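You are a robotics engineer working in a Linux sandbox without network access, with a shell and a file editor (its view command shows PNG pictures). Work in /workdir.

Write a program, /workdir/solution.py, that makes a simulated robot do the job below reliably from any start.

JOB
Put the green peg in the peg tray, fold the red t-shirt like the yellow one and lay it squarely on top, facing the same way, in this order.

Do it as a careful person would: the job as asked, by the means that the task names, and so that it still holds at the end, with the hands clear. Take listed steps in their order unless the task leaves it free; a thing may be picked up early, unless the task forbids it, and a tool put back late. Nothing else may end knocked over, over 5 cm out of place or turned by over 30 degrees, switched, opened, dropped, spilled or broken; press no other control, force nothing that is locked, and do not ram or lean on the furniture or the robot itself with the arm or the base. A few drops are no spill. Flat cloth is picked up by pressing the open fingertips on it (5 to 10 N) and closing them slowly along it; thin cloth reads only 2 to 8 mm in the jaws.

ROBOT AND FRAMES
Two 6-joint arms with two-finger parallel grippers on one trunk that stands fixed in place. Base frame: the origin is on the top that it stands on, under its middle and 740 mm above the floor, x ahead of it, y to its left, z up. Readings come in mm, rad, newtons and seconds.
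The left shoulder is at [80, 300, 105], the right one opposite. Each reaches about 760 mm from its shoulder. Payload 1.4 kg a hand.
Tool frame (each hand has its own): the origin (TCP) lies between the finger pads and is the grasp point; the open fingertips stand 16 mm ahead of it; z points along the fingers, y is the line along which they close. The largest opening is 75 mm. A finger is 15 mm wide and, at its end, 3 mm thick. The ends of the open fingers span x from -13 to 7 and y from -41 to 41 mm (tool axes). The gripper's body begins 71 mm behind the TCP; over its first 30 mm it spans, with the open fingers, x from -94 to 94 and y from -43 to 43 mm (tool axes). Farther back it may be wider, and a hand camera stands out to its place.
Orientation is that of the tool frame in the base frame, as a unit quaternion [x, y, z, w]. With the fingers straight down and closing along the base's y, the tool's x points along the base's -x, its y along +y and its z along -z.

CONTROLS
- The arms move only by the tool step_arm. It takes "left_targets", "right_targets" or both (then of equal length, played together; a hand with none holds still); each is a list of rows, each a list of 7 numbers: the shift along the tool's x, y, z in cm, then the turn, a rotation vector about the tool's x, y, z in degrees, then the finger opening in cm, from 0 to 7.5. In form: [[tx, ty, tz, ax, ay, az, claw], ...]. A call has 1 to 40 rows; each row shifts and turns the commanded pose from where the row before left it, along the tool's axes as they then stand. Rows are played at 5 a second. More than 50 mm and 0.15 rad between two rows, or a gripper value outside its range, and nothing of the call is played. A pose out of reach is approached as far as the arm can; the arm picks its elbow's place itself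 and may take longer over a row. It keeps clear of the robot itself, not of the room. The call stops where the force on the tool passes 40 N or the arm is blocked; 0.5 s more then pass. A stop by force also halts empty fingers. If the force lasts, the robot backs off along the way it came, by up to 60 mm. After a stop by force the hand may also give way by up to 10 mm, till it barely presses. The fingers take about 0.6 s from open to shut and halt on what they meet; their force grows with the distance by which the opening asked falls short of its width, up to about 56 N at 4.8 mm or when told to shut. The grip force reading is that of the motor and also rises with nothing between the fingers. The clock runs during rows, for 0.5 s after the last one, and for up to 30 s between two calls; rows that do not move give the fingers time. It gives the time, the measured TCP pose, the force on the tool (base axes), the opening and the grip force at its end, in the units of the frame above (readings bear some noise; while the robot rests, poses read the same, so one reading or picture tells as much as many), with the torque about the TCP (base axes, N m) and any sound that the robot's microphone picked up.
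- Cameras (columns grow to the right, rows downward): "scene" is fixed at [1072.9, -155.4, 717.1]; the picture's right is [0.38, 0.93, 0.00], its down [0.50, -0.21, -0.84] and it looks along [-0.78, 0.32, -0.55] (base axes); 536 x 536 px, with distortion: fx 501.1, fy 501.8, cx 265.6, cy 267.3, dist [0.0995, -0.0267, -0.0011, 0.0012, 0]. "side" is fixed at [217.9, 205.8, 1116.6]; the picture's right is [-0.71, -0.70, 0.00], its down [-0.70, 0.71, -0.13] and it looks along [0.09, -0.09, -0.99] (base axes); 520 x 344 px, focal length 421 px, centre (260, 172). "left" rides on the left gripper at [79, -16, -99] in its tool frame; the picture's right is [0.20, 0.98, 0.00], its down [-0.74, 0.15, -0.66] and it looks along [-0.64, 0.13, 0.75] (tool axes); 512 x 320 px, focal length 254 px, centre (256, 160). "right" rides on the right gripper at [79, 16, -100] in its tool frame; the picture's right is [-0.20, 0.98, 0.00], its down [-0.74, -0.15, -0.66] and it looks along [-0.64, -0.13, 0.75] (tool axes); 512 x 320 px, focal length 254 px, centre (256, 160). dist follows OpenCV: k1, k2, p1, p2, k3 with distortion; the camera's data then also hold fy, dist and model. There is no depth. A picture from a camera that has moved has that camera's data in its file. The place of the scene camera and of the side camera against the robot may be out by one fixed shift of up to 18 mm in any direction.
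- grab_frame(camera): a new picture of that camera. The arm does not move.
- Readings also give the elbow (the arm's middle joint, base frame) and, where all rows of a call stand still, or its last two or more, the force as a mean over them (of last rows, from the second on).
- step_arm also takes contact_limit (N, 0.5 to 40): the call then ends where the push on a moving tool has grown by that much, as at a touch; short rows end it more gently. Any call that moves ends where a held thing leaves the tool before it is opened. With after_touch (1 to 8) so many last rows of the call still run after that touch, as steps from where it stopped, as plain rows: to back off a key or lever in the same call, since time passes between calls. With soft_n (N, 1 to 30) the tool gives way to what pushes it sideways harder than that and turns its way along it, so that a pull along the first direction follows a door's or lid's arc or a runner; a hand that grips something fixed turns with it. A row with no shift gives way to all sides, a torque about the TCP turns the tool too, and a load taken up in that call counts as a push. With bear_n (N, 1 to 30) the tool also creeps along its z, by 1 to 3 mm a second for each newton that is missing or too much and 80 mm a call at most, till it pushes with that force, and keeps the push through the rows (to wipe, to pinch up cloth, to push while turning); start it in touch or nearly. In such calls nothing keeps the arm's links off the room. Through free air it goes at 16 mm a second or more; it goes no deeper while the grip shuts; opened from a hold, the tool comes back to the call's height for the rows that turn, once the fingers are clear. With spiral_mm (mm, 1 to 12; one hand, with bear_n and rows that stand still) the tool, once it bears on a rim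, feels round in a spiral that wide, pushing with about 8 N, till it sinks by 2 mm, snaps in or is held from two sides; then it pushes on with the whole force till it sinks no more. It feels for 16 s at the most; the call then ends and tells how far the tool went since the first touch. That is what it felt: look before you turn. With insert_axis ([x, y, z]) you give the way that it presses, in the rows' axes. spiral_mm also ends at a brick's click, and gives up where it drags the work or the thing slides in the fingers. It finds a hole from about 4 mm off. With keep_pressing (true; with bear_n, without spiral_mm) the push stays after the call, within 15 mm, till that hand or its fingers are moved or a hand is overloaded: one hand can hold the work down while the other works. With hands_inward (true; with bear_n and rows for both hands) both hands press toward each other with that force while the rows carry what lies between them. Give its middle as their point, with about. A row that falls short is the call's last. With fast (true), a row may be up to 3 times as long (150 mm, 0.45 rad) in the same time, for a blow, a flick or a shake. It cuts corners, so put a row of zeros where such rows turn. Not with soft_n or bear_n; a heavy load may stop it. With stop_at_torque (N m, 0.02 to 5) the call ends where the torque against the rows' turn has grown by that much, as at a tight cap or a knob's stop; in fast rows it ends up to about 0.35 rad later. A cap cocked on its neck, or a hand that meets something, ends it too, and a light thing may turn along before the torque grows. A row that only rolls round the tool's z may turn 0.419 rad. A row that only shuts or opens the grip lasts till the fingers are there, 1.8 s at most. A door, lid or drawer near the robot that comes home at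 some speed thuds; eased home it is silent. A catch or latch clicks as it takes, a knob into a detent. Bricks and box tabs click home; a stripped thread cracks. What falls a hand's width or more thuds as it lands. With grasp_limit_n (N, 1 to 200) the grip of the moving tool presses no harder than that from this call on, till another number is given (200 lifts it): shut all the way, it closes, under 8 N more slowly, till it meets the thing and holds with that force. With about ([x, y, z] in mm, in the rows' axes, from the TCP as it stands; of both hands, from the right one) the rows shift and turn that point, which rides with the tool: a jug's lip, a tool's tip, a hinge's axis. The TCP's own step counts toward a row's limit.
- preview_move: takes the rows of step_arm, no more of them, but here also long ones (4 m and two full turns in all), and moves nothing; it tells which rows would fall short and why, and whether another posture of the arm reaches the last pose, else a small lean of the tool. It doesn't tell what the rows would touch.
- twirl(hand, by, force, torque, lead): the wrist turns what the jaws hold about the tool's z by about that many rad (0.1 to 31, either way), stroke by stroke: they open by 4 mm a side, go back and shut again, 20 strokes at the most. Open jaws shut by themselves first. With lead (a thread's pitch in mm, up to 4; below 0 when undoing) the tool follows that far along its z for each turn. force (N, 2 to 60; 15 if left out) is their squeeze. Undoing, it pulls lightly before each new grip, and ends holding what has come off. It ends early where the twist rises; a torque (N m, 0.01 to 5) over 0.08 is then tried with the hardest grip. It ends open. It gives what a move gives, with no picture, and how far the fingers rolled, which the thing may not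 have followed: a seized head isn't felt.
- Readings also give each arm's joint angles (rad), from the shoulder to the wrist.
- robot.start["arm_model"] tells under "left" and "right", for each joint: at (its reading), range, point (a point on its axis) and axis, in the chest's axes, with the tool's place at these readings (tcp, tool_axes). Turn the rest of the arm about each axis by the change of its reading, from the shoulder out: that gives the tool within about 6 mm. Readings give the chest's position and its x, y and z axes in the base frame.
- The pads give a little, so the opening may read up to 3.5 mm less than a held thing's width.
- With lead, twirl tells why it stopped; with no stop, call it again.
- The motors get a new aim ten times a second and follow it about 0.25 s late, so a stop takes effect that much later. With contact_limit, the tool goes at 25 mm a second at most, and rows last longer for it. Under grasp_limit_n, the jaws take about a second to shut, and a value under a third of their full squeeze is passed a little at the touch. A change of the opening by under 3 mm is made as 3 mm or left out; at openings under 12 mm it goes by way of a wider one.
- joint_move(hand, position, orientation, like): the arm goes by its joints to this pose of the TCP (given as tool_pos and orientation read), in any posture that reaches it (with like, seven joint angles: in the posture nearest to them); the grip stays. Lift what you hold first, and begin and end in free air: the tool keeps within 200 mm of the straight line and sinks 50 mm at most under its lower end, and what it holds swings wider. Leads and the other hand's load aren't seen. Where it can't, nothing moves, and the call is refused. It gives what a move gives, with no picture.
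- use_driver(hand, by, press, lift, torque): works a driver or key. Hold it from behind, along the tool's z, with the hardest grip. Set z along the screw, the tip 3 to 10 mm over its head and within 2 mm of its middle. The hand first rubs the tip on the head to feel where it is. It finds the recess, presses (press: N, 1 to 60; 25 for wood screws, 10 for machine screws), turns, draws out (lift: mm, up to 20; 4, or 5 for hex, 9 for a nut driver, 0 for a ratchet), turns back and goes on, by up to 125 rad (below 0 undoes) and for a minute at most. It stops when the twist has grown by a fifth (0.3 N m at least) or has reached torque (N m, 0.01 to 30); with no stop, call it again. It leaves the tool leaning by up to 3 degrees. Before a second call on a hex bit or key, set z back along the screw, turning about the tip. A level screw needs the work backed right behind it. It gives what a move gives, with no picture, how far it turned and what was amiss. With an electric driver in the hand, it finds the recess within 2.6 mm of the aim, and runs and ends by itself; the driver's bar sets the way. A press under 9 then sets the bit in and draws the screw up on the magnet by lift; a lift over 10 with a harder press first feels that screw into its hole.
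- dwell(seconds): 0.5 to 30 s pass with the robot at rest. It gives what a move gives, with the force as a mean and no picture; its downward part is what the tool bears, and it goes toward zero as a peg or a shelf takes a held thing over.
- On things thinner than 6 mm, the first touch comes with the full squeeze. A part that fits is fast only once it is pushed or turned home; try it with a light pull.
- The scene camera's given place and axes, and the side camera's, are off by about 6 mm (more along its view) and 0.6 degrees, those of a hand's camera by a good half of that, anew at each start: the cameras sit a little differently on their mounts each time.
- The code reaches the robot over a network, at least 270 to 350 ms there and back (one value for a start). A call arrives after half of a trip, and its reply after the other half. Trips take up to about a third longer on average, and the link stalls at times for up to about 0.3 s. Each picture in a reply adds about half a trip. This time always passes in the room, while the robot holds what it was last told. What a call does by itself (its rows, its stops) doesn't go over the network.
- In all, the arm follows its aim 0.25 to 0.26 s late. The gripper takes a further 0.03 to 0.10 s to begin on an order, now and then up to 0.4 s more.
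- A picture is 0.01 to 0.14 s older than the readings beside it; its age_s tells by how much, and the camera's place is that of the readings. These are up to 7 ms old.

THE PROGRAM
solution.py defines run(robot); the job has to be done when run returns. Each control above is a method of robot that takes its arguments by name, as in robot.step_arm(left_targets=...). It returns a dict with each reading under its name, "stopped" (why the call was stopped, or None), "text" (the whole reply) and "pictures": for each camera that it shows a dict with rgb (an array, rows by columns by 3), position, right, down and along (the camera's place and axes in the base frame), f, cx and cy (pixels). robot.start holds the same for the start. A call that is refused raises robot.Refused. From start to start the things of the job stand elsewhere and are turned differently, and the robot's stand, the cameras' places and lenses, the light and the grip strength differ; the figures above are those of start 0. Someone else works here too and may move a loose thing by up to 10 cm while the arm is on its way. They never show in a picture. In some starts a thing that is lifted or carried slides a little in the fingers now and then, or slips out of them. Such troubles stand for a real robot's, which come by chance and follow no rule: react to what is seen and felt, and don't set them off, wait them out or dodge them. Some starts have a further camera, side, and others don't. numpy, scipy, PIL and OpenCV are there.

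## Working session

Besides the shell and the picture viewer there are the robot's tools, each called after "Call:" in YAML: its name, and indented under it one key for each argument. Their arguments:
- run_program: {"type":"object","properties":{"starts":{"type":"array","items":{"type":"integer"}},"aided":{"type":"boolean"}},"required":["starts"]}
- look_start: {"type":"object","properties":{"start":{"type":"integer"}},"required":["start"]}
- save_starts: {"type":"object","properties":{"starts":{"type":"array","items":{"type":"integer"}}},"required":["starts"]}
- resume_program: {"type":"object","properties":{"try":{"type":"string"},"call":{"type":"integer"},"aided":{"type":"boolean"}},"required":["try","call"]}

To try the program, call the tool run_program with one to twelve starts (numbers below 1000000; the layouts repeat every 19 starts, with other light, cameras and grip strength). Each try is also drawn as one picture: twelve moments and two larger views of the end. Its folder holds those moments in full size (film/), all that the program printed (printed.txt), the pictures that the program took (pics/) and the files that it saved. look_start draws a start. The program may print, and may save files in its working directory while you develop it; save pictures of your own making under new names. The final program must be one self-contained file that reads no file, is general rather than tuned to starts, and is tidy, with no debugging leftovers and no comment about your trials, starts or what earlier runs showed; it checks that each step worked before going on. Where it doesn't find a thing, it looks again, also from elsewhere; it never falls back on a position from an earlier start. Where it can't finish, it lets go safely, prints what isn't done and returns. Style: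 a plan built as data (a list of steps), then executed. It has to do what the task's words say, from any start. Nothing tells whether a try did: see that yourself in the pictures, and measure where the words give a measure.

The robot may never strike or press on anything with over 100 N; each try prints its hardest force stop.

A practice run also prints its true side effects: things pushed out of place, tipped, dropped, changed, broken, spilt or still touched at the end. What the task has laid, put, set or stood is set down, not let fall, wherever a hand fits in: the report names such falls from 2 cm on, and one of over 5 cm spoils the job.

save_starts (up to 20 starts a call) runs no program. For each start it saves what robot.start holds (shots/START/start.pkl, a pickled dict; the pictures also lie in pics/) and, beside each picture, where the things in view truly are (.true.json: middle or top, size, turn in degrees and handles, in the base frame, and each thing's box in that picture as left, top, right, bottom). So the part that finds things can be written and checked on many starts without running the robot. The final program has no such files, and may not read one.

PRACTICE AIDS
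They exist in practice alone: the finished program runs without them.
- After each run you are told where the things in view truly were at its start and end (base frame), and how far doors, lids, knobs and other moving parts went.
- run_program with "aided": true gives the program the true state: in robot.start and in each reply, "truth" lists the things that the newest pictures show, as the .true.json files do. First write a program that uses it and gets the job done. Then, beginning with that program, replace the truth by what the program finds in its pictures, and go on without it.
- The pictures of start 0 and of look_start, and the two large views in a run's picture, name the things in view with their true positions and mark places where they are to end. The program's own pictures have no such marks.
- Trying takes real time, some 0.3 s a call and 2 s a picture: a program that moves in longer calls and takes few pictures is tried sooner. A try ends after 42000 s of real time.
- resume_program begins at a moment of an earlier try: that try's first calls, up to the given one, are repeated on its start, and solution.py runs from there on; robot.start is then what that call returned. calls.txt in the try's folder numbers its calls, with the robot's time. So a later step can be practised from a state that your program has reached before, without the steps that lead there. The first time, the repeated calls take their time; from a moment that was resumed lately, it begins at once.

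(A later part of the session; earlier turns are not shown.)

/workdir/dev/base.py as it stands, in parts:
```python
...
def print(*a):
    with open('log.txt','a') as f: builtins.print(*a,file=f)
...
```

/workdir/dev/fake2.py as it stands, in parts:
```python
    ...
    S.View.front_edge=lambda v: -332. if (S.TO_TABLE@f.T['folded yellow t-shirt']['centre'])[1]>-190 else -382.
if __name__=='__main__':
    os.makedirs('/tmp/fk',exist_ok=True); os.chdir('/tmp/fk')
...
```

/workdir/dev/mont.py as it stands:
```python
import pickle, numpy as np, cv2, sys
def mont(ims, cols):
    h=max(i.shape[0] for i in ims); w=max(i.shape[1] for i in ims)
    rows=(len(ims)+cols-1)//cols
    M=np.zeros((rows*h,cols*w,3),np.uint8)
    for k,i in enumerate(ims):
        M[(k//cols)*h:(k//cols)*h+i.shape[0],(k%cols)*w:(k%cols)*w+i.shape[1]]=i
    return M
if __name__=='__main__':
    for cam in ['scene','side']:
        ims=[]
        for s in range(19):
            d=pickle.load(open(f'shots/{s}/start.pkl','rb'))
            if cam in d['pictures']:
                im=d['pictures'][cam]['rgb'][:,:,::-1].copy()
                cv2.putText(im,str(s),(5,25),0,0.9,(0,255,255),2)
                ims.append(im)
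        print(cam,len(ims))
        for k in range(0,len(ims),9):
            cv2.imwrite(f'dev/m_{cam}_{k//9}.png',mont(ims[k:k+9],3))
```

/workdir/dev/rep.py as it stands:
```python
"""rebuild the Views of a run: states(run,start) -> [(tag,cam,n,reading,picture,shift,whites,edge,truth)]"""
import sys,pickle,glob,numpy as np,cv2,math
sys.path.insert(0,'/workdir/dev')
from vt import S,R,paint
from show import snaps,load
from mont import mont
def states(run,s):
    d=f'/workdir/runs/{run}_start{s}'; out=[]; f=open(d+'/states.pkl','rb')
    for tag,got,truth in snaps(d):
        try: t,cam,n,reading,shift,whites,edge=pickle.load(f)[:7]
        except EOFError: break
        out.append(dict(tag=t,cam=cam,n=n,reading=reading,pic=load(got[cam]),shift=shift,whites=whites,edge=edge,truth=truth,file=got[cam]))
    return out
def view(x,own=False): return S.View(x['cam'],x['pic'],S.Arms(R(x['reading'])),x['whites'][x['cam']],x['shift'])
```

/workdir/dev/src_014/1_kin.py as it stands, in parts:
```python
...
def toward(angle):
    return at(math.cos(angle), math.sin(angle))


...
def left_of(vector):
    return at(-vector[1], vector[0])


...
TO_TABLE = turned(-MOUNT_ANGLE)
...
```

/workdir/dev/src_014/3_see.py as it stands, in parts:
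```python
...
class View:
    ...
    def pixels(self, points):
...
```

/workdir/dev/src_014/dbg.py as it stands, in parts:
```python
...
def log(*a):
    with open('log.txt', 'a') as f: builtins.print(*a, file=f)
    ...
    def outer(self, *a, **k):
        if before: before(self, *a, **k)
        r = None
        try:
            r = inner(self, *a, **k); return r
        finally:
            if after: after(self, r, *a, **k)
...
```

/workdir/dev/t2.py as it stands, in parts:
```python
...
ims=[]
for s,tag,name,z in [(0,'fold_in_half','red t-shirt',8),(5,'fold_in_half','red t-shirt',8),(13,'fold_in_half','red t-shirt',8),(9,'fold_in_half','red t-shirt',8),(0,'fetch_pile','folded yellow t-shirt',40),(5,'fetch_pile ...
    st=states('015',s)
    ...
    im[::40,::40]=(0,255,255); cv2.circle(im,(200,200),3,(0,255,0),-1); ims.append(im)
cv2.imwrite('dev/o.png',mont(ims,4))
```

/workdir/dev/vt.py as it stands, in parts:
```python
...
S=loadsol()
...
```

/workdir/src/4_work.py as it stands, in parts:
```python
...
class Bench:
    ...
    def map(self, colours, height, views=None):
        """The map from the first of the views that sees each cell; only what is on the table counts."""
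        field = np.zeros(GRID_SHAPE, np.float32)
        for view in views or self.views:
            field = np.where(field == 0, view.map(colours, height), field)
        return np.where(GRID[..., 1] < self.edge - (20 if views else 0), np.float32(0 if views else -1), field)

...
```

```bash
cd /workdir; for f in $(grep -l "left the tool" runs/0*/log.txt); do echo "--- $f"; grep -B4 -A3 "left the tool" $f | cut -c1-210 | head -14; done; grep -h "" runs/015_start0/printed.txt | head -20
```

```text
--- runs/009_start7/log.txt
     left at [ 466.5 -121.6   75.1] err [-0.9  4.3  3.1] [0.2 1.7 1.1] tilt 2 open 55.2 F [3.6, -0.7, 1.1] 0.0
[33.4s real 388] A pinch rows 5  
     right at [ 261.8 -214.6   22.7] err [ 9.6  5.9 23.7] [ 3.7 -1.1  0.3] tilt 4 open 1.2 F [3.5, 3.5, 9.4] 52.9
     left at [ 477.9 -140.9   19.2] err [  9.8 -12.1  20.2] [-1.  -4.3  0.4] tilt 4 open 6.5 F [0.9, 0.0, 8.1] 7.8
[35.1s real 473] A lay rows 40 stopped in row 3 (right hand): the held thing left the tool; the commanded pose is now the measured one ['stopped in row 3 (right hand): the held thing left the tool; the commande
     left at [ 474.8 -122.5  104.4] err [335.7 -45.3 -35.6] [  0.6  -1.4 -44.3] tilt 1 open 6.2 F [0.4, -0.8, -0.6] 6.7
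     right at [ 248.  -222.7   98.6] err [207.1 124.2 -41.4] [  2.6  -0.3 -44.1] tilt 3 open 0.0 F [-0.8, 0.4, -2.1] 39.6
[40.3s real 525] park rows 22  
--- runs/010_start3/log.txt
     left at [387.9  14.   31.2] err [ 2.5 -1.8  0.2] jerr [-0.1 -0.2  0.2 -0.7  0.5  0. ] tilt 1 open 53.9 F [ 3.1 -1.7  0.7]
[54.8s real 224] open_heap rows 2  
     right at [ 238.1 -143.8   25. ] err [7.  2.5 4. ] jerr [-0.2 -0.4 -0.2 -1.2  0.7  0.2] tilt 2 open 54.6 F [ 0.1 -0.9  2.3]
     left at [383.5  14.9  17.2] err [-1.9 -0.9 -3.8] jerr [-0.   0.4  0.5 -0.7 -0.7  0.4] tilt 1 open 53.9 F [-0.6 -1.   2.3]
[58.8s real 364] open_heap rows 9 stopped in row 8 (right hand): the held thing left the tool; the commanded pose is now the measured one ['stopped in row 8 (right hand): the held thing left the tool; the comma
     right at [ 239.3 -144.8    6.9] err [12.7  6.3 23.5] jerr [ 0.3 -2.6 -1.5 -0.2  0.6 -0.2] tilt 2 open 13.3 F [1.  0.  3.3]
     left at [391.6   7.6   1.7] err [ 13.2 -11.1   8. ] jerr [ 0.  -0.7 -1.3 -1.6  2.  -1.1] tilt 2 open 13.6 F [-1.1 -0.1  2.7]
   SETBACK stopped in row 8 (right hand): the held thing left the tool; the commanded pose is now the measured one
[61.1s real 436] open_heap rows 7  
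     left at [392.5   7.9 118.7] err [0.9 0.4 3.7] jerr [ 0.1 -0.5 -0.4  0.3  0.2  0.1] tilt 3 open 40.0 F [-1.  -0.2 -2.9]
     right at [ 236.9 -147.8  110.8] err [-2.4 -3.  -4.2] jerr [ 0.1 -0.2  1.3 -0.3 -1.   0.1] tilt 9 open 39.7 F [-0.2 -2.  -2.7]
--- runs/012_start2/log.txt
[179.6s real 2766] lay_on_pile rows 12  
     left at [ 366.  -228.9  260. ] err [-0.9  0.5 -2. ] jerr [ 0.3 -0.4  1.  -0.6 -0.9 -0.4] tilt 28 open 1.6 F [-0.7  0.8 -3.9]
   hinge off/tilt [(7, 34), (3, 64), (4, 54)]
   hinge off/tilt [(2, 44)]
[183.2s real 2856] lay_on_pile rows 25 stopped in row 10 (left hand): the held thing left the tool; the commanded pose is now the measured one ['stopped in row 10 (left hand): the held thing left the tool; the 
     left at [ 533.7 -169.4  243.3] err [-175.8  -99.5   14.3] jerr [-26.3  -7.7   2.2  16.7   5.   34.5] tilt 32 open 0.0 F [-0.7  0.   0.5]
   SETBACK stopped in row 10 (left hand): the held thing left the tool; the commanded pose is now the measured one
[185.1s real 2873] lay_on_pile rows 4  
     left at [ 536.6 -171.5  241.4] err [ 2.8 -2.1 -1.8] jerr [ 0.1  0.1  0.6 -1.   0.1  0. ] tilt 33 open 39.8 F [6.6 0.1 5.2]
     right at [-137.7 -535.4  245.3] err [-0.3 -1.8 -1.3] jerr [-0.1 -0.3  0.9 -1.1  0.  -0.1] tilt 46 open 40.5 F [ 1.7 -0.7  3.9]
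--- runs/012_start9/log.txt
     left at [ 206.5 -244.    40.4] err [-0.6 -0.1  0.4] jerr [-0.   0.2 -0.3  0.3 -0.2  0.6] tilt 37 open 33.8 F [-1.3 -0.3  1.9]
[198.7s real 3136] lay_on_pile rows 11  
     left at [ 208.  -247.8   18.6] err [ -6.7 -22.5  38.2] jerr [ 0.1 -2.6 -1.8 -2.  -5.1  0.3] tilt 38 open 1.5 F [-2.6  0.2 14.6]
   hinge off/tilt [(20, 77), (21, 84), (29, 70), (30, 39), (29, 35)]
[204.7s real 3315] lay_on_pile rows 24 stopped in row 22 (left hand): the held thing left the tool; the commanded pose is now the measured one ['stopped in row 22 (left hand): the held thing left the tool; the 
     left at [ 353.5 -273.4  216.2] err [-30.4   4.5 -45.8] jerr [  0.1   2.1  10.2  -0.1 -10.7   0.2] tilt 40 open 0.2 F [0.9 0.2 0.9]
   SETBACK stopped in row 22 (left hand): the held thing left the tool; the commanded pose is now the measured one
[206.4s real 3325] lay_on_pile rows 4  
     left at [ 357.3 -276.1  214.9] err [ 3.8 -2.7 -1.3] jerr [ 0.1  0.7 -1.  -0.2  0.5  0.6] tilt 40 open 40.5 F [-7.2  0.5 -4.4]
     right at [-137.5 -535.8  239.1] err [-0.  -1.3 -5.6] jerr [-0.   0.1  1.1 -0.8  0.  -0. ] tilt 45 open 40.1 F [2.1 0.  3.5]
--- runs/015_start7/log.txt
[137.3s real 2630] fold_in_half rows 11  ['stops so far: 1']
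     left at [ 299.3 -106.6    2.4] err [-0.4 -0.8 11.7] jerr [ 0.2 -1.4 -1.2  2.2 -0.6  0.5] tilt 1 open 1.0 F [-0.4 -1.  12.6]
     right at [ 273.2 -350.5    4.3] err [14.7 -0.  21.9] jerr [ 0.  -1.4 -2.5  0.4  1.3 -0.2] tilt 2 open 2.2 F [ 0.6  0.1 11.1]
   hinge off/tilt [(0, 0), (0, 0), (13, 16), (23, 27), (23, 27)]
[139.9s real 2699] fold_in_half rows 10 stopped in row 5 (left hand): the held thing left the tool; the commanded pose is now the measured one ['stops so far: 1', 'stopped in row 5 (left hand): the held thing l
     left at [ 305.5 -107.6   91.7] err [  -2.5   -9.7 -153.3] jerr [  5.8  17.9  15.3  -9.9 -11.2   5.6] tilt 1 open 0.3 F [-0.7 -0.3 -0.1]
     right at [ 264.3 -349.5   86.9] err [ -41.8   -5.8 -158.1] jerr [-0.9  9.4 15.4  2.2 -3.6  4.4] tilt 3 open 2.0 F [-0.4  0.   0.1]
   SETBACK stopped in row 5 (left hand): the held thing left the tool; the commanded pose is now the measured one
[141.7s real 2737] fold_in_half rows 5  ['stops so far: 1']
     left at [ 307.7 -107.3  114.3] err [ 2.3  0.4 -0.7] jerr [-0.1 -0.1  0.3 -0.3  0.8  0.1] tilt 4 open 40.0 F [-0.8 -0.7 -2.4]
     right at [ 259.5 -350.5  109.4] err [-4.8 -1.  -5.6] jerr [-0.3  0.7  0.1  0.9  0.1 -0.4] tilt 5 open 39.5 F [ 0.   0.1 -1.6]
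```

```bash
cd /workdir; grep -B12 -A6 "near the robot" runs/015_start7/log.txt | cut -c1-260 | head -40; grep -h -A2 "hand on" runs/01*/log.txt | grep -v SETBACK | cut -c1-200 | head -24
```

```text
[40.4s real 206] open_heap rows 2  
     right at [ 280.9 -190.7   34.9] err [ 5.1 -0.4  3.9] jerr [ 0.1 -1.1  1.2 -2.1 -0.7  0.1] tilt 2 open 54.0 F [0.1 0.1 2.1]
     left at [ 486.1 -109.4   28.9] err [ 3.7  0.8 -2.1] jerr [-0.1  0.6 -0.2 -0.3  1.2 -0.4] tilt 1 open 55.2 F [ 5.6 -2.  -0.1]
[41.6s real 273] open_heap rows 2  
     right at [ 272.2 -186.8   22. ] err [-3.5  3.6  1. ] jerr [ 0.2 -0.7  0.8 -0.1  1.   0.3] tilt 1 open 54.0 F [0.2 0.7 1.7]
     left at [ 482.7 -110.5   20.8] err [ 0.3 -0.2 -0.2] jerr [ 0.  -0.2  0.4 -0.5  0.   0. ] tilt 0 open 55.2 F [ 6.  -2.1 -0.6]
[44.9s real 506] open_heap rows 10  
     right at [ 286.9 -187.3    5.8] err [20.8  1.5 25.9] jerr [-0.1 -2.5 -1.4 -1.7 -0.9 -0.6] tilt 3 open 6.9 F [-0.9 -0.8 12. ]
     left at [ 481.7 -113.     1.4] err [ 7.1 -8.1 16.8] jerr [ 0.  -1.8 -1.4  0.4  0.4  0.1] tilt 1 open 4.4 F [ 0.9 -2.  14.6]
[58.3s real 1346] open_heap rows 50  
     right at [ 99.1 -84.6  11.9] err [7.2 3.2 1.9] jerr [-0.1 -0.3 -0.2 -1.3 -0.4 -0.2] tilt 2 open 6.2 F [ 1.3 -4.1  2.8]
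     left at [352.5 -41.8   8.5] err [-5.8  3.  -1.5] jerr [-0.4 -0.   0.2  0.7 -1.  -0.1] tilt 1 open 4.2 F [ 3.1 -2.   0.7]
[59.5s real 1396] open_heap rows 6 stopped in row 3 (right hand): the arm was blocked (arm near the robot's body); the commanded pose is now the measured one ['stops so far: 1', "stopped in row 3 (right hand): the arm was blocked (arm near the robot's body); t
     right at [ 91.8 -85.6  12.3] err [ -0.1   2.2 -97.7] jerr [ -1.6   5.9  14.9 -19.5   2.8   4.8] tilt 3 open 49.6 F [ 0.6 -0.3  2.2]
     left at [355.6 -46.6   8.5] err [  -2.6   -1.8 -101.5] jerr [ -0.1   4.8  19.4 -24.5  -0.9  -0.4] tilt 1 open 49.9 F [ 0.2 -0.5  0.5]
   SETBACK stopped in row 3 (right hand): the arm was blocked (arm near the robot's body); the commanded pose is now the measured one
[61.7s real 1475] open_heap rows 7  ['stops so far: 1']
     left at [357.1 -51.3 114.5] err [ 1.5 -4.7 -0.5] jerr [ 0.  -0.6  0.6 -1.7  0.   0.2] tilt 2 open 38.9 F [ 1.1  0.1 -1.9]
     right at [ 93.8 -87.3 115.3] err [ 2.  -1.7  0.3] jerr [-0.3 -0.4  0.4 -0.5 -0.2 -0.3] tilt 3 open 39.7 F [ 0.8 -0.2 -1.8]
[67.7s real 1500] open_heap rows 26  ['stops so far: 1']
     left at [470.9 313.1 232.3] err [-6.6  6.7 -0.7] jerr [ 0.3 -0.7  0.7 -0.2  2.3  0.6] tilt 46 open 38.9 F [ 1.1 -0.8 -3.2]
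     right at [-135.3 -539.4  248.9] err [ 0.1 -2.4  3.3] jerr [ 0.8 -0.6  0.4 -1.3 -1.4  0.4] tilt 47 open 39.7 F [ 1.3 -0.2  5.2]
[81.3s real 1186] bare_side rows 13 stopped in row 13 (right hand): the arm was blocked (hand on something outside); the commanded pose is now the measured one ['stops so far: 1', 'stopped in row 13 (
     right at [ 558.4 -216.    56.5] err [ 55.6  -3.5 128.8] jerr [ -0.4  -6.7  -1.4 -11.7  -0.3  -0.9] tilt 65 open 0.0 F [-7.5 -6.8 -1.7]
     left at [343.4 -45.3   4.7] err [-3.8 -8.2 10.5] jerr [-0.4 -1.6 -1.2  1.  -1.4 -1.2] tilt 9 open 5.5 F [-0.2 -0.6  3.1]
[83.5s real 1249] bare_side rows 7  ['stops so far: 1']
     left at [343.8 -43.6 111.4] err [ 0.4  1.8 -3.6] jerr [ 0.2 -0.3  1.1 -0.8  0.1  0.2] tilt 9 open 39.8 F [ 0.3  0.3 -2.6]
--
[58.5s real 158] pile rows 5 stopped in row 5 (left hand): the arm was blocked (hand on something outside); the commanded pose is now the measured one ['stops so far: 1', 'stopped in row 5 (left hand)
     left at [ 957.7 -149.8  132.2] err [  6.3  -7.9 106.2] jerr [-0.2 -6.8 -0.5 -3.2 -0.3 -1. ] tilt 84 open 0.0 F [-7.4 -2.8  0.2]
[60.0s real 166] pile rows 2  ['stops so far: 1']
     left at [ 961.1 -147.6  161.2] err [ 3.4  2.1 29. ] jerr [ 0.  -0.4 -1.7 -2.1  1.  -0.2] tilt 96 open 0.0 F [8.  2.4 4.2]
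--
[61.9s real 174] pile rows 5 stopped in row 5 (left hand): the arm was blocked (hand on something outside); the commanded pose is now the measured one ['stops so far: 1', 'stopped in row 5 (left hand)
     left at [ 915.8 -214.7  118.6] err [ 4.8 -9.7 92.6] jerr [-0.4 -5.1 -3.  -0.1 -0.1 -0.5] tilt 79 open 0.0 F [-2.8  0.2  4.6]
[63.1s real 183] pile rows 2  ['stops so far: 1']
     left at [ 916.8 -215.9  140.5] err [ 1.  -1.2 21.9] jerr [-0.  -0.9 -0.9 -0.6 -0.   0. ] tilt 88 open 0.0 F [9.6 2.8 3.8]
--
[60.8s real 159] pile rows 4 stopped in row 4 (left hand): the arm was blocked (hand on something outside); the commanded pose is now the measured one ['stops so far: 1', 'stopped in row 4 (left hand)
     left at [ 923.7 -227.2  141.5] err [  6.5 -10.6 103.5] jerr [-0.3 -4.9 -1.9 -5.1 -0.4 -0.6] tilt 88 open 0.0 F [-3.2 -0.6  3. ]
[62.1s real 166] pile rows 2  ['stops so far: 1']
     left at [ 924.1 -223.1  176.7] err [ 0.4  4.1 35.2] jerr [ 0.1 -0.8 -0.8 -4.   0.8 -0.2] tilt 106 open 0.0 F [1.4 1.  7.2]
--
[55.5s real 129] pile rows 4 stopped in row 4 (left hand): the arm was blocked (hand on something outside); the commanded pose is now the measured one ['stops so far: 1', 'stopped in row 4 (left hand)
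     left at [ 942.5 -217.9  124.6] err [ 7.4 -5.5 86.6] jerr [-0.1 -2.6 -3.8 -4.1  0.4 -0.6] tilt 91 open 0.0 F [ 0.  -0.1  3.3]
[56.7s real 134] pile rows 2  ['stops so far: 1']
```

```bash
cd /workdir; for f in runs/01[2345]_start*/log.txt; do python3 - "$f" <<'EOF'
import sys,re
L=open(sys.argv[1]).read().split('\n'); out=[]
for i,l in enumerate(L):
    m=re.match(r'\s+(right|left) at \[\s*([-\d.]+)\s+([-\d.]+)\s+([-\d.]+)\s*\].*tilt (\d+) open ([\d.]+)',l)
    if l.startswith('['): tag=l.split()[3]
    if m:
        u,v,z=map(float,m.groups()[1:4])
        if (u*u+v*v)**.5<140 and z<60: out.append((tag[:4],m[1][0],round(u),round(v),int(m[5])))
print(sys.argv[1][5:16],out)
EOF
done; tail -30 runs/015_start7/calls.txt | head -5; grep -n "step_arm" runs/015_start7/calls.txt | sed -n 20,26p | cut -c1-400
```

```text
012_start0/ []
012_start1/ [('bare', 'r', 96, -72, 3)]
012_start12 []
012_start13 [('open', 'r', 116, -68, 3), ('bare', 'r', 136, -22, 2)]
012_start15 [('open', 'r', 85, -103, 2), ('bare', 'r', 122, -58, 4)]
012_start16 []
012_start2/ []
012_start4/ [('open', 'r', 121, -70, 3)]
012_start5/ [('open', 'r', 93, -90, 3), ('bare', 'r', 90, -29, 4)]
012_start7/ [('open', 'r', 97, -86, 3)]
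012_start8/ [('put_', 'l', 87, -68, 16), ('put_', 'l', 83, -71, 16), ('put_', 'l', 81, -79, 15), ('open', 'r', 114, -70, 3)]
012_start9/ []
013_start0/ []
013_start1/ []
013_start11 []
013_start12 []
013_start14 []
013_start2/ []
013_start3/ []
013_start4/ []
013_start5/ []
013_start7/ []
013_start8/ []
013_start9/ []
014_start0/ []
014_start1/ []
014_start12 []
014_start13 [('open', 'r', 111, -58, 1)]
014_start15 []
014_start16 []
014_start2/ []
014_start4/ []
014_start5/ []
014_start7/ []
014_start8/ [('put_', 'l', 88, -66, 16), ('put_', 'l', 82, -70, 16), ('put_', 'l', 81, -76, 15)]
014_start9/ []
015_start0/ []
015_start1/ [('bare', 'r', 82, -80, 3), ('lay_', 'r', 83, -97, 26), ('lay_', 'r', 92, -99, 28), ('lay_', 'r', 93, -97, 29), ('lay_', 'r', 93, -102, 31)]
015_start12 [('lay_', 'r', 94, -102, 25)]
015_start13 [('open', 'r', 112, -56, 1)]
015_start15 [('open', 'r', 87, -102, 3), ('bare', 'r', 119, -62, 4)]
015_start17 [('put_', 'l', -41, -121, 1), ('put_', 'l', -39, -129, 3), ('open', 'r', 69, -106, 6), ('bare', 'r', 91, -88, 1)]
015_start2/ [('fold', 'l', 98, -98, 17)]
015_start4/ []
015_start5/ [('open', 'r', 95, -93, 3), ('bare', 'r', 92, -66, 1)]
015_start7/ [('open', 'r', 99, -85, 2), ('open', 'r', 92, -86, 3), ('open', 'r', 21, -102, 20)]
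015_start8/ [('put_', 'l', 83, -78, 14), ('put_', 'l', 82, -74, 15), ('put_', 'l', 80, -81, 14), ('open', 'r', 116, -70, 3)]
015_start9/ []
34 79.7 s step_arm
35 82.7 s step_arm
36 85.5 s step_arm
37 88.3 s step_arm
38 90.1 s step_arm
26:26 61.7 s step_arm
27:27 67.7 s step_arm
29:29 73.9 s step_arm
32:32 76.1 s step_arm
33:33 77.3 s step_arm
34:34 79.7 s step_arm
35:35 82.7 s step_arm
```

```bash
cd /workdir; cat > dev/t3.py <<'EOF'
import sys; sys.path.insert(0,'/workdir/dev')
from rep import *
from scipy import ndimage
def scores(v,near,up,height,reach,wide=56,deep=58,spread=1.3,d=5,cap=0.05,pen=0.3):
    """mean line evidence along the arc for each centre near `near`"""
    ang=np.linspace(-spread,spread,60); ac=S.left_of(up)
    normals=np.outer(-np.cos(ang),up)+np.outer(np.sin(ang),ac); arc=np.outer(-deep*np.cos(ang),up)+np.outer(wide*np.sin(ang),ac)
    g=np.arange(-reach,reach+1,2.); C=near*S.FLAT+g[:,None,None]*up+g[None,:,None]*ac+height*S.UP
    def L(r):
        P=(C[:,:,None]+arc+r*normals).reshape(-1,len(ang),3); return cv2.remap(v.tones[...,2],v.pixels(P),None,cv2.INTER_LINEAR)
    best=None
    Ls={r:ndimage.uniform_filter1d(L(r),5,axis=1) for r in (-d-2,-d,-d+2,-2,0,2,d-2,d,d+2)}
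    for o in (-2,0,2):
        a,b=Ls[o-d]-Ls[o],Ls[o+d]-Ls[o]; e=np.minimum(a,b)-pen*np.abs(a-b)
        best=e if best is None else np.maximum(best,e)
    sc=np.clip(best/cap,-0.3,1).mean(1).reshape(len(g),len(g)); sc=ndimage.gaussian_filter(sc,0.7)
    i=np.unravel_index(sc.argmax(),sc.shape); p=C[i]
    return p,sc[i],sc[np.linalg.norm(C-p,axis=2)>15].max()
if __name__=='__main__':
  kw={a.split('=')[0]:float(a.split('=')[1]) for a in sys.argv[1:]}; ims=[]
  for run,tag,up,z in [('015','bare_side',S.toward(-0.25),3),('015','fold_in_half',S.ALONG,8),('015','lay_on_pile',S.INWARD,58)]:
    for s in [0,1,2,4,5,8,9,12,13,15,17]:
        st=states(run,s); x=[x for x in st if x['tag']==tag and x['cam']=='side'][-1]
        n=S.TO_TABLE@x['truth']['red t-shirt']['neck']; v=view(x); p,a,b=scores(v,n,up,z,40,**kw)
        print(tag[:4],s,'(%d %d) %.2f %.2f'%(round((p-n)@up),round((p-n)@S.left_of(up)),a,b),end=' | ')
        Vv,Uu=np.meshgrid(np.arange(n[1]+100,n[1]-100,-1.5),np.arange(n[0]-120,n[0]+80,1.5),indexing='ij'); L=cv2.remap(v.tones[...,2],v.pixels(np.dstack([Uu,Vv,0*Uu+z])),None,cv2.INTER_CUBIC); L=L-cv2.GaussianBlur(L,(0,0),8)
        im=cv2.cvtColor(np.uint8(np.clip(128+L*600,0,255)),cv2.COLOR_GRAY2BGR)
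        for t in np.linspace(-1.3,1.3,9):
            q=p-58*math.cos(t)*up+56*math.sin(t)*S.left_of(up); cv2.circle(im,(int((q[0]-n[0]+120)/1.5),int((n[1]+100-q[1])/1.5)),1,(0,255,0),-1)
        cv2.putText(im,f'{s} {a:.2f}',(3,12),0,0.4,(0,255,255),1); ims.append(im)
    print()
  cv2.imwrite('dev/o.png',mont(ims,11))
EOF
python3 dev/t3.py
```

```text
bare 0 (40 22) 0.47 0.24 | bare 1 (28 14) 0.32 0.26 | bare 2 (18 -4) 0.40 0.30 | bare 4 (22 6) 0.21 0.20 | bare 5 (22 20) 0.39 0.21 | bare 8 (6 8) 0.45 0.24 | bare 9 (-6 -10) 0.49 0.41 | bare 12 (24 28) 0.05 0.04 | bare 13 (12 2) 0.45 0.20 | bare 15 (24 -4) 0.34 0.32 | bare 17 (22 14) 0.35 0.19 | 
fold 0 (-2 0) 0.53 0.37 | fold 1 (20 26) 0.27 0.23 | fold 2 (-16 -4) 0.38 0.27 | fold 4 (24 -16) 0.30 0.19 | fold 5 (14 8) 0.59 0.25 | fold 8 (-18 0) 0.51 0.29 | fold 9 (-16 -16) 0.64 0.42 | fold 12 (-8 4) 0.26 0.12 | fold 13 (-6 -6) 0.57 0.34 | fold 15 (-8 -6) 0.33 0.29 | fold 17 (-2 -6) 0.49 0.34 | 
lay_ 0 (-10 10) 0.86 0.29 | lay_ 1 (-22 -12) 0.60 0.41 | lay_ 2 (-22 4) 0.69 0.40 | lay_ 4 (40 -26) 0.07 0.04 | lay_ 5 (12 -2) 0.55 0.21 | lay_ 8 (-6 4) 0.40 0.35 | lay_ 9 (-20 12) 0.82 0.47 | lay_ 12 (-14 2) 0.33 0.11 | lay_ 13 (-10 6) 0.63 0.42 | lay_ 15 (-18 6) 0.57 0.34 | lay_ 17 (-6 -4) 0.63 0.48 | 
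```

View /workdir/dev/o.png

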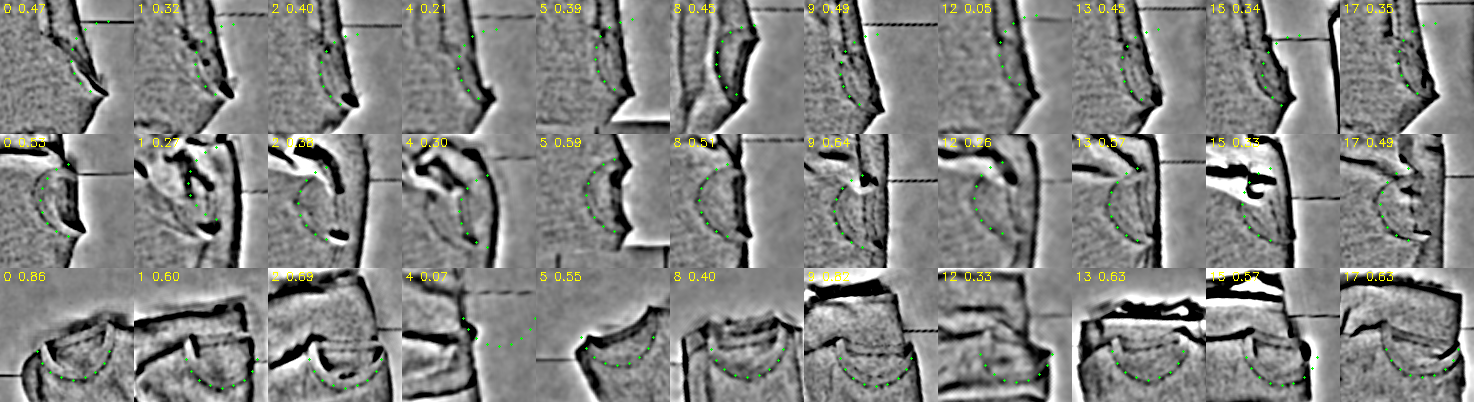

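```bash
cd /workdir; cat > dev/pinchstats.py <<'EOF'
import sys,re,glob
for f in sorted(glob.glob(f'/workdir/runs/{sys.argv[1]}_start*/log.txt'),key=lambda d:int(d.split('start')[1].split('/')[0])):
    L=open(f).read().split('\n'); out=[]; prev={}; cur={}; tag=''
    for l in L+['[0 real 0] end']:
        if l.startswith('['):
            if len(cur)==2 and all(prev.get(h,0)>25 and cur[h][0]<14 for h in cur): out.append('%s R%.1f L%.1f (z %d %d F %d %d)'%(tag[:4],cur['right'][0],cur['left'][0],cur['right'][1],cur['left'][1],cur['right'][2],cur['left'][2]))
            prev.update({h:c[0] for h,c in cur.items()}); cur={}; tag=l.split()[3]
        m=re.match(r'\s+(right|left) at \[\s*([-\d.]+)\s+([-\d.]+)\s+([-\d.]+)\s*\].*open ([\d.]+) F \[\s*([-\d.]+)\s+([-\d.]+)\s+([-\d.]+)',l)
        if m: cur[m[1]]=(float(m[5]),float(m[4]),float(m[8]))
    print(f.split('start')[1].split('/')[0],' | '.join(out))
EOF
python3 dev/pinchstats.py 015; awk '/== fold_in_half/{p=1} /== return_pile/{p=0} p' runs/015_start0/log.txt | cut -c1-190
```

```text
0 open R4.8 L5.1 (z 2 0 F 10 13) | bare R3.4 L6.1 (z 11 2 F 8 14) | fold R4.8 L4.4 (z 0 1 F 10 11) | lay_ R5.8 L6.5 (z 10 7 F 11 15)
1 open R5.0 L6.3 (z 3 -1 F 10 10) | bare R4.0 L5.0 (z 3 3 F 7 7) | fold R2.6 L5.3 (z 0 3 F 10 11) | lay_ R2.3 L5.6 (z 5 7 F 10 18)
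2 open R6.2 L4.8 (z 1 1 F 11 11) | bare R4.6 L7.8 (z 6 2 F 8 13) | fold R3.7 L4.6 (z -1 1 F 9 10) | lay_ R3.5 L5.5 (z 6 8 F 9 13)
4 open R4.8 L4.4 (z 2 2 F 12 14) | bare R3.2 L6.8 (z 10 1 F 6 13) | fold R3.8 L3.6 (z 0 1 F 11 10) | lay_ R5.6 L1.8 (z 14 11 F 9 10)
5 open R7.3 L4.8 (z 3 -1 F 13 13) | bare R3.6 L7.4 (z 4 2 F 7 14) | fold R3.5 L4.0 (z 1 0 F 11 10) | lay_ R6.2 L7.0 (z 5 4 F 8 14)
7 open R6.9 L4.4 (z 5 1 F 12 14) | open R3.6 L4.5 (z 0 3 F 13 18) | bare R2.8 L3.4 (z 11 -8 F 9 6) | fold R2.2 L1.0 (z 4 2 F 11 12)
8 open R3.7 L4.8 (z 3 -1 F 12 12) | bare R3.1 L7.1 (z 14 4 F 8 15) | fold R4.4 L3.7 (z 0 1 F 10 12) | lay_ R3.1 L3.1 (z 14 7 F 10 14)
9 open R3.9 L5.3 (z 4 4 F 12 15) | bare R3.9 L4.1 (z 15 0 F 6 12) | fold R3.6 L3.6 (z 2 2 F 10 12) | lay_ R4.2 L4.4 (z 15 9 F 9 11)
12 open R5.3 L8.7 (z 5 -1 F 11 12) | bare R3.1 L6.2 (z 7 2 F 7 13) | fold R4.7 L4.3 (z 3 2 F 13 13) | lay_ R5.0 L3.7 (z 6 5 F 8 13)
13 open R6.7 L4.8 (z 6 0 F 10 11) | bare R6.4 L5.3 (z 16 2 F 9 13) | fold R4.6 L3.7 (z 2 2 F 12 11) | lay_ R5.8 L8.5 (z 19 4 F 8 7)
15 open R3.5 L7.4 (z 2 2 F 13 13) | bare R4.7 L8.2 (z 13 3 F 9 13) | fold R3.5 L4.3 (z 0 3 F 9 15) | lay_ R6.6 L4.3 (z 15 7 F 16 12)
17 open R3.0 L5.7 (z 1 1 F 15 14) | bare R3.4 L6.1 (z 6 2 F 8 13) | fold R3.4 L4.2 (z 1 2 F 13 11) | lay_ R6.1 L6.8 (z 5 7 F 8 8)
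== fold_in_half 0 call 34
   pinch {'left': (array([285.4, -88. ,   3. ]), -11), 'right': (array([ 235.8, -333. ,    3. ]), -11)}
   hinge off/tilt [(0, 0), (23, 27), (15, 25), (10, 26), (0, 30)]
   hinge off/tilt [(0, 0), (22, 27), (14, 25), (7, 24), (1, 30)]
[103.4s real 2078] fold_in_half rows 25  
     left at [291.2 -95.   44.3] err [ 1.9  0.9 -0.7] jerr [ 0.1  0.2 -0.   0.1  0.5 -0.3] tilt 0 open 42.8 F [ 0.3 -1.2  1.4]
     right at [ 240.8 -339.    40.9] err [-2.   3.5 -4.1] jerr [ 0.2  0.1  0.7 -0.4  0.6  0.9] tilt 1 open 42.8 F [1.4 1.4 2.9]
   miss left [285.4 -88.    3. ] -> [-0.  -4.1  0. ]
   miss right [ 235.8 -333.     3. ] -> [ 9.9 -4.2  0. ]
[105.7s real 2086] fold_in_half rows 2  
     left at [281.9 -91.1  32.8] err [-3.5  1.  -0.2] jerr [-0.1  0.   0.1  0.2 -1.  -0.2] tilt 1 open 42.8 F [ 4.8 -1.8  0.2]
     right at [ 246.4 -339.3   33.4] err [ 0.6 -2.1  0.4] jerr [-0.1  0.2 -0.4  0.2 -0.3 -0.1] tilt 1 open 42.8 F [-0.1 -0.1  2.4]
[107.0s real 2089] fold_in_half rows 2  
     left at [286.2 -93.1  24.2] err [ 0.8 -1.   1.2] jerr [-0.  -0.2 -0.1 -0.   0.2  0.4] tilt 1 open 42.8 F [-0.3 -0.3  1.6]
     right at [ 247.7 -336.3   25. ] err [2.  0.9 2. ] jerr [ 0.  -0.  -0.5  0.1  0.3 -0.1] tilt 1 open 42.8 F [ 0.8 -0.2  1.8]
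[109.6s real 2144] fold_in_half rows 9  
     left at [279.6 -91.    1.5] err [-4.7 -0.5 10.1] jerr [-0.1 -1.5 -0.8  1.8 -1.3 -0.3] tilt 2 open 4.4 F [ 2.1 -0.4 11.1]
     right at [ 248.2 -336.2    0.8] err [ 9.4 -3.2 17. ] jerr [ 0.1 -1.6 -1.2  0.2 -0.8 -0.2] tilt 1 open 4.8 F [ 0.3 -0.3 10.8]
   hinge off/tilt [(0, 1), (0, 0), (12, 16), (22, 27), (21, 26)]
[113.1s real 2261] fold_in_half rows 13  
     left at [ 310.2 -110.8  245.5] err [ 0.2 -2.7  0.5] jerr [ 0.1  0.7 -0.8  0.2 -0.2  0.1] tilt 26 open 3.1 F [-3.6  1.3 -5.6]
     right at [ 319.2 -356.8  236.7] err [-0.7  3.4 -8.3] jerr [ 0.5  0.7  0.1  0.5 -0.2  1.6] tilt 29 open 4.1 F [-5.7 -4.  -6.3]
   hinge off/tilt [(15, 21), (12, 20), (9, 24), (5, 28), (1, 30), (3, 19)]
[116.4s real 2348] fold_in_half rows 12  
     left at [ 102.1 -107.5   26.6] err [2.1 0.6 6.6] jerr [ 0.2 -1.1 -0.   0.7  0.   0.2] tilt 19 open 3.1 F [ 0.6 -2.9  1.1]
     right at [ 107.5 -356.5   18.8] err [-2.5  3.7 -1.2] jerr [ 0.4 -0.  -0.3  1.4  0.3  0.3] tilt 30 open 4.1 F [2.5 2.8 0.7]
   hinge off/tilt [(4, 17)]
   hinge off/tilt [(4, 14)]
   hinge off/tilt [(2, 17), (7, 12)]
[118.4s real 2385] fold_in_half rows 6  
     left at [  64.3 -110.5  119.8] err [-1.9 -2.4 -0.2] jerr [ 0.5 -0.4  0.4 -1.2 -1.1  1.2] tilt 11 open 30.3 F [-0.5 -0.7  0.5]
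     right at [  79.8 -360.2  124.2] err [ 3.6 -0.   4.2] jerr [ 0.4 -0.7  0.2 -1.2 -0.1  0.2] tilt 32 open 30.3 F [-0.2  1.5 -3. ]
[123.6s real 2396] fold_in_half rows 21  
     left at [476.6 304.  237.6] err [-0.9 -2.4  4.6] jerr [ 0.3 -1.  -0.  -0.1 -1.1  0.8] tilt 46 open 30.3 F [1.  0.6 2.9]
     right at [-135.8 -535.9  236. ] err [-0.4  1.2 -9.6] jerr [ 0.7  0.8  0.7  0.5 -1.2  0.2] tilt 43 open 30.3 F [-1.4  2.4 -4. ]
   truth [[268, -93, 3], [274, -356, 2], [190, -385, -3], [198, -48, 1]] neck [305, -213, 2] open 0.49 top 33.0 
== fetch_pile 0 call 46
[129.1s real 2411] fetch_pile rows 18  
     left at [ 617.9 -220.1   95.1] err [-0.1 -2.   8.1] jerr [-0.4 -0.4 -1.   0.5  0.7  0.6] tilt 26 open 0.0 F [-9.6  0.2 -2.7]
[132.3s real 2421] fetch_pile rows 12  
     left at [ 618.5 -212.9   37.1] err [13.2 -9.  26.6] jerr [ 0.2 -2.5 -0.7 -2.   0.6 -0.5] tilt 20 open 0.0 F [-2.  -0.7  6.9]
[136.8s real 2441] fetch_pile rows 18  
     left at [ 399.6 -219.1   36.4] err [20.7 -0.6 12.7] jerr [ 0.8 -1.  -1.6  0.3  4.2  0.7] tilt 5 open 0.0 F [ 8.4 -0.7  7.8]
[138.6s real 2451] fetch_pile rows 5  
     left at [ 375.  -220.1  138.2] err [-2.8 -0.9  8.2] jerr [ 0.2  0.  -1.9  1.4 -1.3 -0.3] tilt 9 open 0.0 F [-2.2  1.5 -1.2]
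[142.4s real 2461] fetch_pile rows 15  
     left at [475.8 303.4 238. ] err [-1.6 -3.   5. ] jerr [ 0.3 -0.7 -0.5  0.6 -0.9 -0. ] tilt 46 open 0.0 F [-0.6 -0.8  3.8]
     right at [-134.1 -534.3  246.1] err [1.3 2.8 0.5] jerr [ 0.2 -0.4  0.1  0.4  0.3 -0.3] tilt 45 open 30.3 F [ 1.4  0.8 -2.6]
   truth [[268, -93, 3], [274, -356, 2], [190, -385, -3], [198, -48, 1]] neck [305, -213, 2] open 0.49 top 33.0 
   pile [ 420. -214.   42.] 106 true [([635, -222, 31], 91.0), ([632, -223, 10], 88.0)]
== lay_on_pile 0 call 52
   hinge off/tilt [(2, 17), (45, 43), (30, 88), (11, 88), (15, 74), (18, 75), (14, 87), (26, 87)]
   hinge off/tilt [(1, 26), (3, 43), (24, 57), (2, 28), (4, 23), (5, 23), (2, 32), (1, 32)]
   hinge off/tilt [(3, 8), (12, 44), (48, 84), (29, 81), (19, 72), (24, 72), (31, 85), (43, 85)]
   hinge off/tilt [(0, 25), (1, 26), (8, 36), (6, 41), (11, 49), (24, 55), (21, 55), (2, 28), (1, 26), (4, 23), (6, 21), (7, 21), (6, 27), (6, 28), (12, 28), (16, 28)]
[149.6s real 2478] lay_on_pile rows 25  
     right at [ 371.6 -322.5   94.5] err [-1.   1.8 -1.5] jerr [ 0.2  0.1 -0.1  0.5 -0.   0.3] tilt 50 open 0.0 F [0.  0.8 1.6]
     left at [ 333.7 -181.6   95.6] err [ 1.3  2.4 -0.4] jerr [ 0.   0.2 -0.2  0.7  0.4  0.2] tilt 28 open 0.0 F [-0.1  0.   1.6]
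   miss right [ 372.6 -324.3   54. ] -> [10.  -1.4  0. ]
   miss left [ 332.3 -184.    54. ] -> [ 1.7 -1.1  0. ]
[156.3s real 2496] lay_on_pile rows 24  
     left at [475.1 300.4 233. ] err [-2.3 -5.9  0. ] jerr [-0.1 -0.6 -0.   1.  -1.  -0.4] tilt 45 open 0.0 F [1.4 0.8 2.3]
     right at [-136.9 -533.8  248.9] err [-1.5  3.3  3.2] jerr [ 0.1 -0.6 -0.3  0.7 -0.4 -0.7] tilt 46 open 0.0 F [ 1.2 -0.5  3.9]
   pinch {'right': (array([  87.6, -134.4,    4. ]), 93), 'left': (array([ 231.4, -126.7,    4. ]), 93)}
   hinge off/tilt [(2, 17), (45, 43), (30, 88), (11, 88), (15, 74), (18, 75), (14, 87), (26, 87)]
   hinge off/tilt [(1, 26), (3, 43), (24, 57), (2, 28), (4, 23), (5, 23), (2, 32), (1, 32)]
   hinge off/tilt [(3, 8), (12, 44), (48, 84), (29, 81), (19, 72), (24, 72), (31, 85), (43, 85)]
[163.6s real 2511] lay_on_pile rows 30  
     right at [  94.4 -142.2   42.5] err [-3.  -3.5 -3.5] jerr [-0.1  0.7 -0.1  1.  -0.4  0.2] tilt 27 open 44.5 F [ 0.6 -0.8  3.8]
     left at [ 227.9 -128.8   46.4] err [-3.4  1.9  0.4] jerr [ 0.2 -0.2  0.4  0.1 -1.3  0.2] tilt 30 open 44.9 F [1.1 0.1 2.3]
   miss right [  87.6 -134.4    4. ] -> [10.3 12.   0. ]
   miss left [ 231.4 -126.7    4. ] -> [-0. -4.  0.]
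[165.9s real 2524] lay_on_pile rows 2  
     right at [  98.3 -123.9   33. ] err [ 0.5 -1.5 -1. ] jerr [-0.2  0.2 -0.  -0.  -0.1 -0.3] tilt 30 open 44.5 F [1.7 0.7 3.2]
     left at [ 232.2 -134.    34.8] err [ 0.8 -3.3  0.8] jerr [ 0.2 -0.1 -0.1 -0.6 -0.1 -0.2] tilt 26 open 44.9 F [1.4 0.6 1.7]
[167.1s real 2542] lay_on_pile rows 2  
     right at [  98.4 -120.4   22.2] err [ 0.5  2.  -1.8] jerr [ 0.2  0.4  0.1 -0.6  0.1  0.4] tilt 30 open 44.5 F [ 0.7 -0.7  2.9]
     left at [ 234.1 -132.4   24.3] err [ 2.7 -1.8  0.3] jerr [ 0.2 -0.2  0.1 -0.5  0.5 -0. ] tilt 26 open 44.9 F [ 0.6 -0.2  3.5]
[169.9s real 2623] lay_on_pile rows 10  
     right at [ 104.5 -122.3   10.4] err [25.1  8.9 25.9] jerr [-0.1 -2.6 -1.7 -2.5 -1.8 -0. ] tilt 35 open 5.8 F [-0.8 -0.2 11.8]
     left at [ 231.7 -136.5    7. ] err [ -2.6 -13.2  16.6] jerr [ 0.2 -1.6 -2.   0.6 -1.3 -0.5] tilt 24 open 6.5 F [ 2.6  0.7 15.2]
   hinge off/tilt [(2, 26), (2, 27), (14, 31)]
[172.9s real 2734] lay_on_pile rows 10  
     right at [ 116.1 -201.   256.9] err [-0.6  1.3 -3.5] jerr [-0.1  0.5 -0.1  0.4  0.6  0.7] tilt 42 open 5.4 F [ 1.3 -4.6 -3.1]
     left at [ 251.3 -191.9  261.4] err [0.3 5.4 1. ] jerr [ 0.2 -0.2 -0.4  1.4 -0.2  0.5] tilt 30 open 6.1 F [-1.6  1.3 -3.5]
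   hinge off/tilt [(11, 44), (12, 49), (24, 55)]
[178.1s real 2896] lay_on_pile rows 15  
     right at [ 349.2 -328.2  359. ] err [ -0.7   6.9 -13. ] jerr [0.7 0.1 1.3 0.7 0.3 2.2] tilt 63 open 3.4 F [-4.8 -0.3 -3.2]
     left at [ 299.5 -200.5  370.1] err [-1.9 -6.  -1.9] jerr [ 0.3  1.5 -1.8  0.4 -1.2  1. ] tilt 55 open 4.8 F [-0.7  4.3 -8. ]
   hinge off/tilt [(21, 55), (2, 28), (2, 26), (4, 23), (5, 21)]
[182.2s real 3055] lay_on_pile rows 12  
     right at [ 589.1 -258.5  196.6] err [-1.1  7.6 -0.4] jerr [ 0.4 -0.2 -0.1  1.   0.7  0.5] tilt 86 open 3.4 F [-4.  -3.7  1.3]
     left at [ 538.6 -126.   191.5] err [-3.1 -0.5 -5.5] jerr [ 0.1  0.3  0.8  0.1 -1.1  0.3] tilt 20 open 4.4 F [ 0.7 -1.3  0.6]
   truth [[520, -99, 124], [431, -148, 62], [390, -233, 44], [518, -149, 79]] neck [522, -71, 120] open 0.24 top 214.0 
   hinge off/tilt [(7, 21), (4, 32), (2, 33), (1, 38), (0, 42)]
[186.4s real 3212] lay_on_pile rows 12  
     right at [ 387.5 -319.9   68.3] err [4.9 5.8 2.3] jerr [ 0.4  0.3 -0.5 -0.5  0.9 -0.5] tilt 37 open 3.1 F [4.2 4.2 1.9]
     left at [ 331.9 -185.    62.3] err [-2.1  0.1 -3.7] jerr [ 0.2 -0.2  0.6 -0.7 -1.4  0.7] tilt 41 open 4.4 F [-2.6  4.1 -1.4]
   hinge off/tilt [(1, 43)]
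   hinge off/tilt [(2, 45)]
   hinge off/tilt [(1, 44), (7, 36)]
[189.0s real 3308] lay_on_pile rows 6  
     right at [ 359.6 -379.   148.4] err [ -3.5   1.2 -17.6] jerr [ 0.2  1.   1.2  0.3 -0.6  0.5] tilt 37 open 32.6 F [ 0.7 -0.3 -1.9]
     left at [ 289.2 -153.5  170.3] err [ 0.6 -4.3  4.3] jerr [ 0.3 -0.5 -0.5 -0.9 -0.2  0.5] tilt 36 open 32.3 F [ 0.7  2.1 -2.4]
[194.3s real 3320] lay_on_pile rows 22  
     left at [477.9 303.4 238.6] err [ 0.5 -3.   5.6] jerr [-0.5 -0.6 -0.5  0.2 -0.  -0.3] tilt 46 open 32.3 F [0.9 0.8 3.7]
     right at [-134.7 -536.2  251.1] err [0.7 0.9 5.5] jerr [ 0.6 -0.7 -0.3 -0.1 -0.5 -0.9] tilt 46 open 32.6 F [2.5 0.  4.3]
   truth [[392, -137, 44], [406, -156, 43], [391, -234, 42], [432, -177, 51]] neck [389, -105, 44] open 0.29 top 77.0 
```

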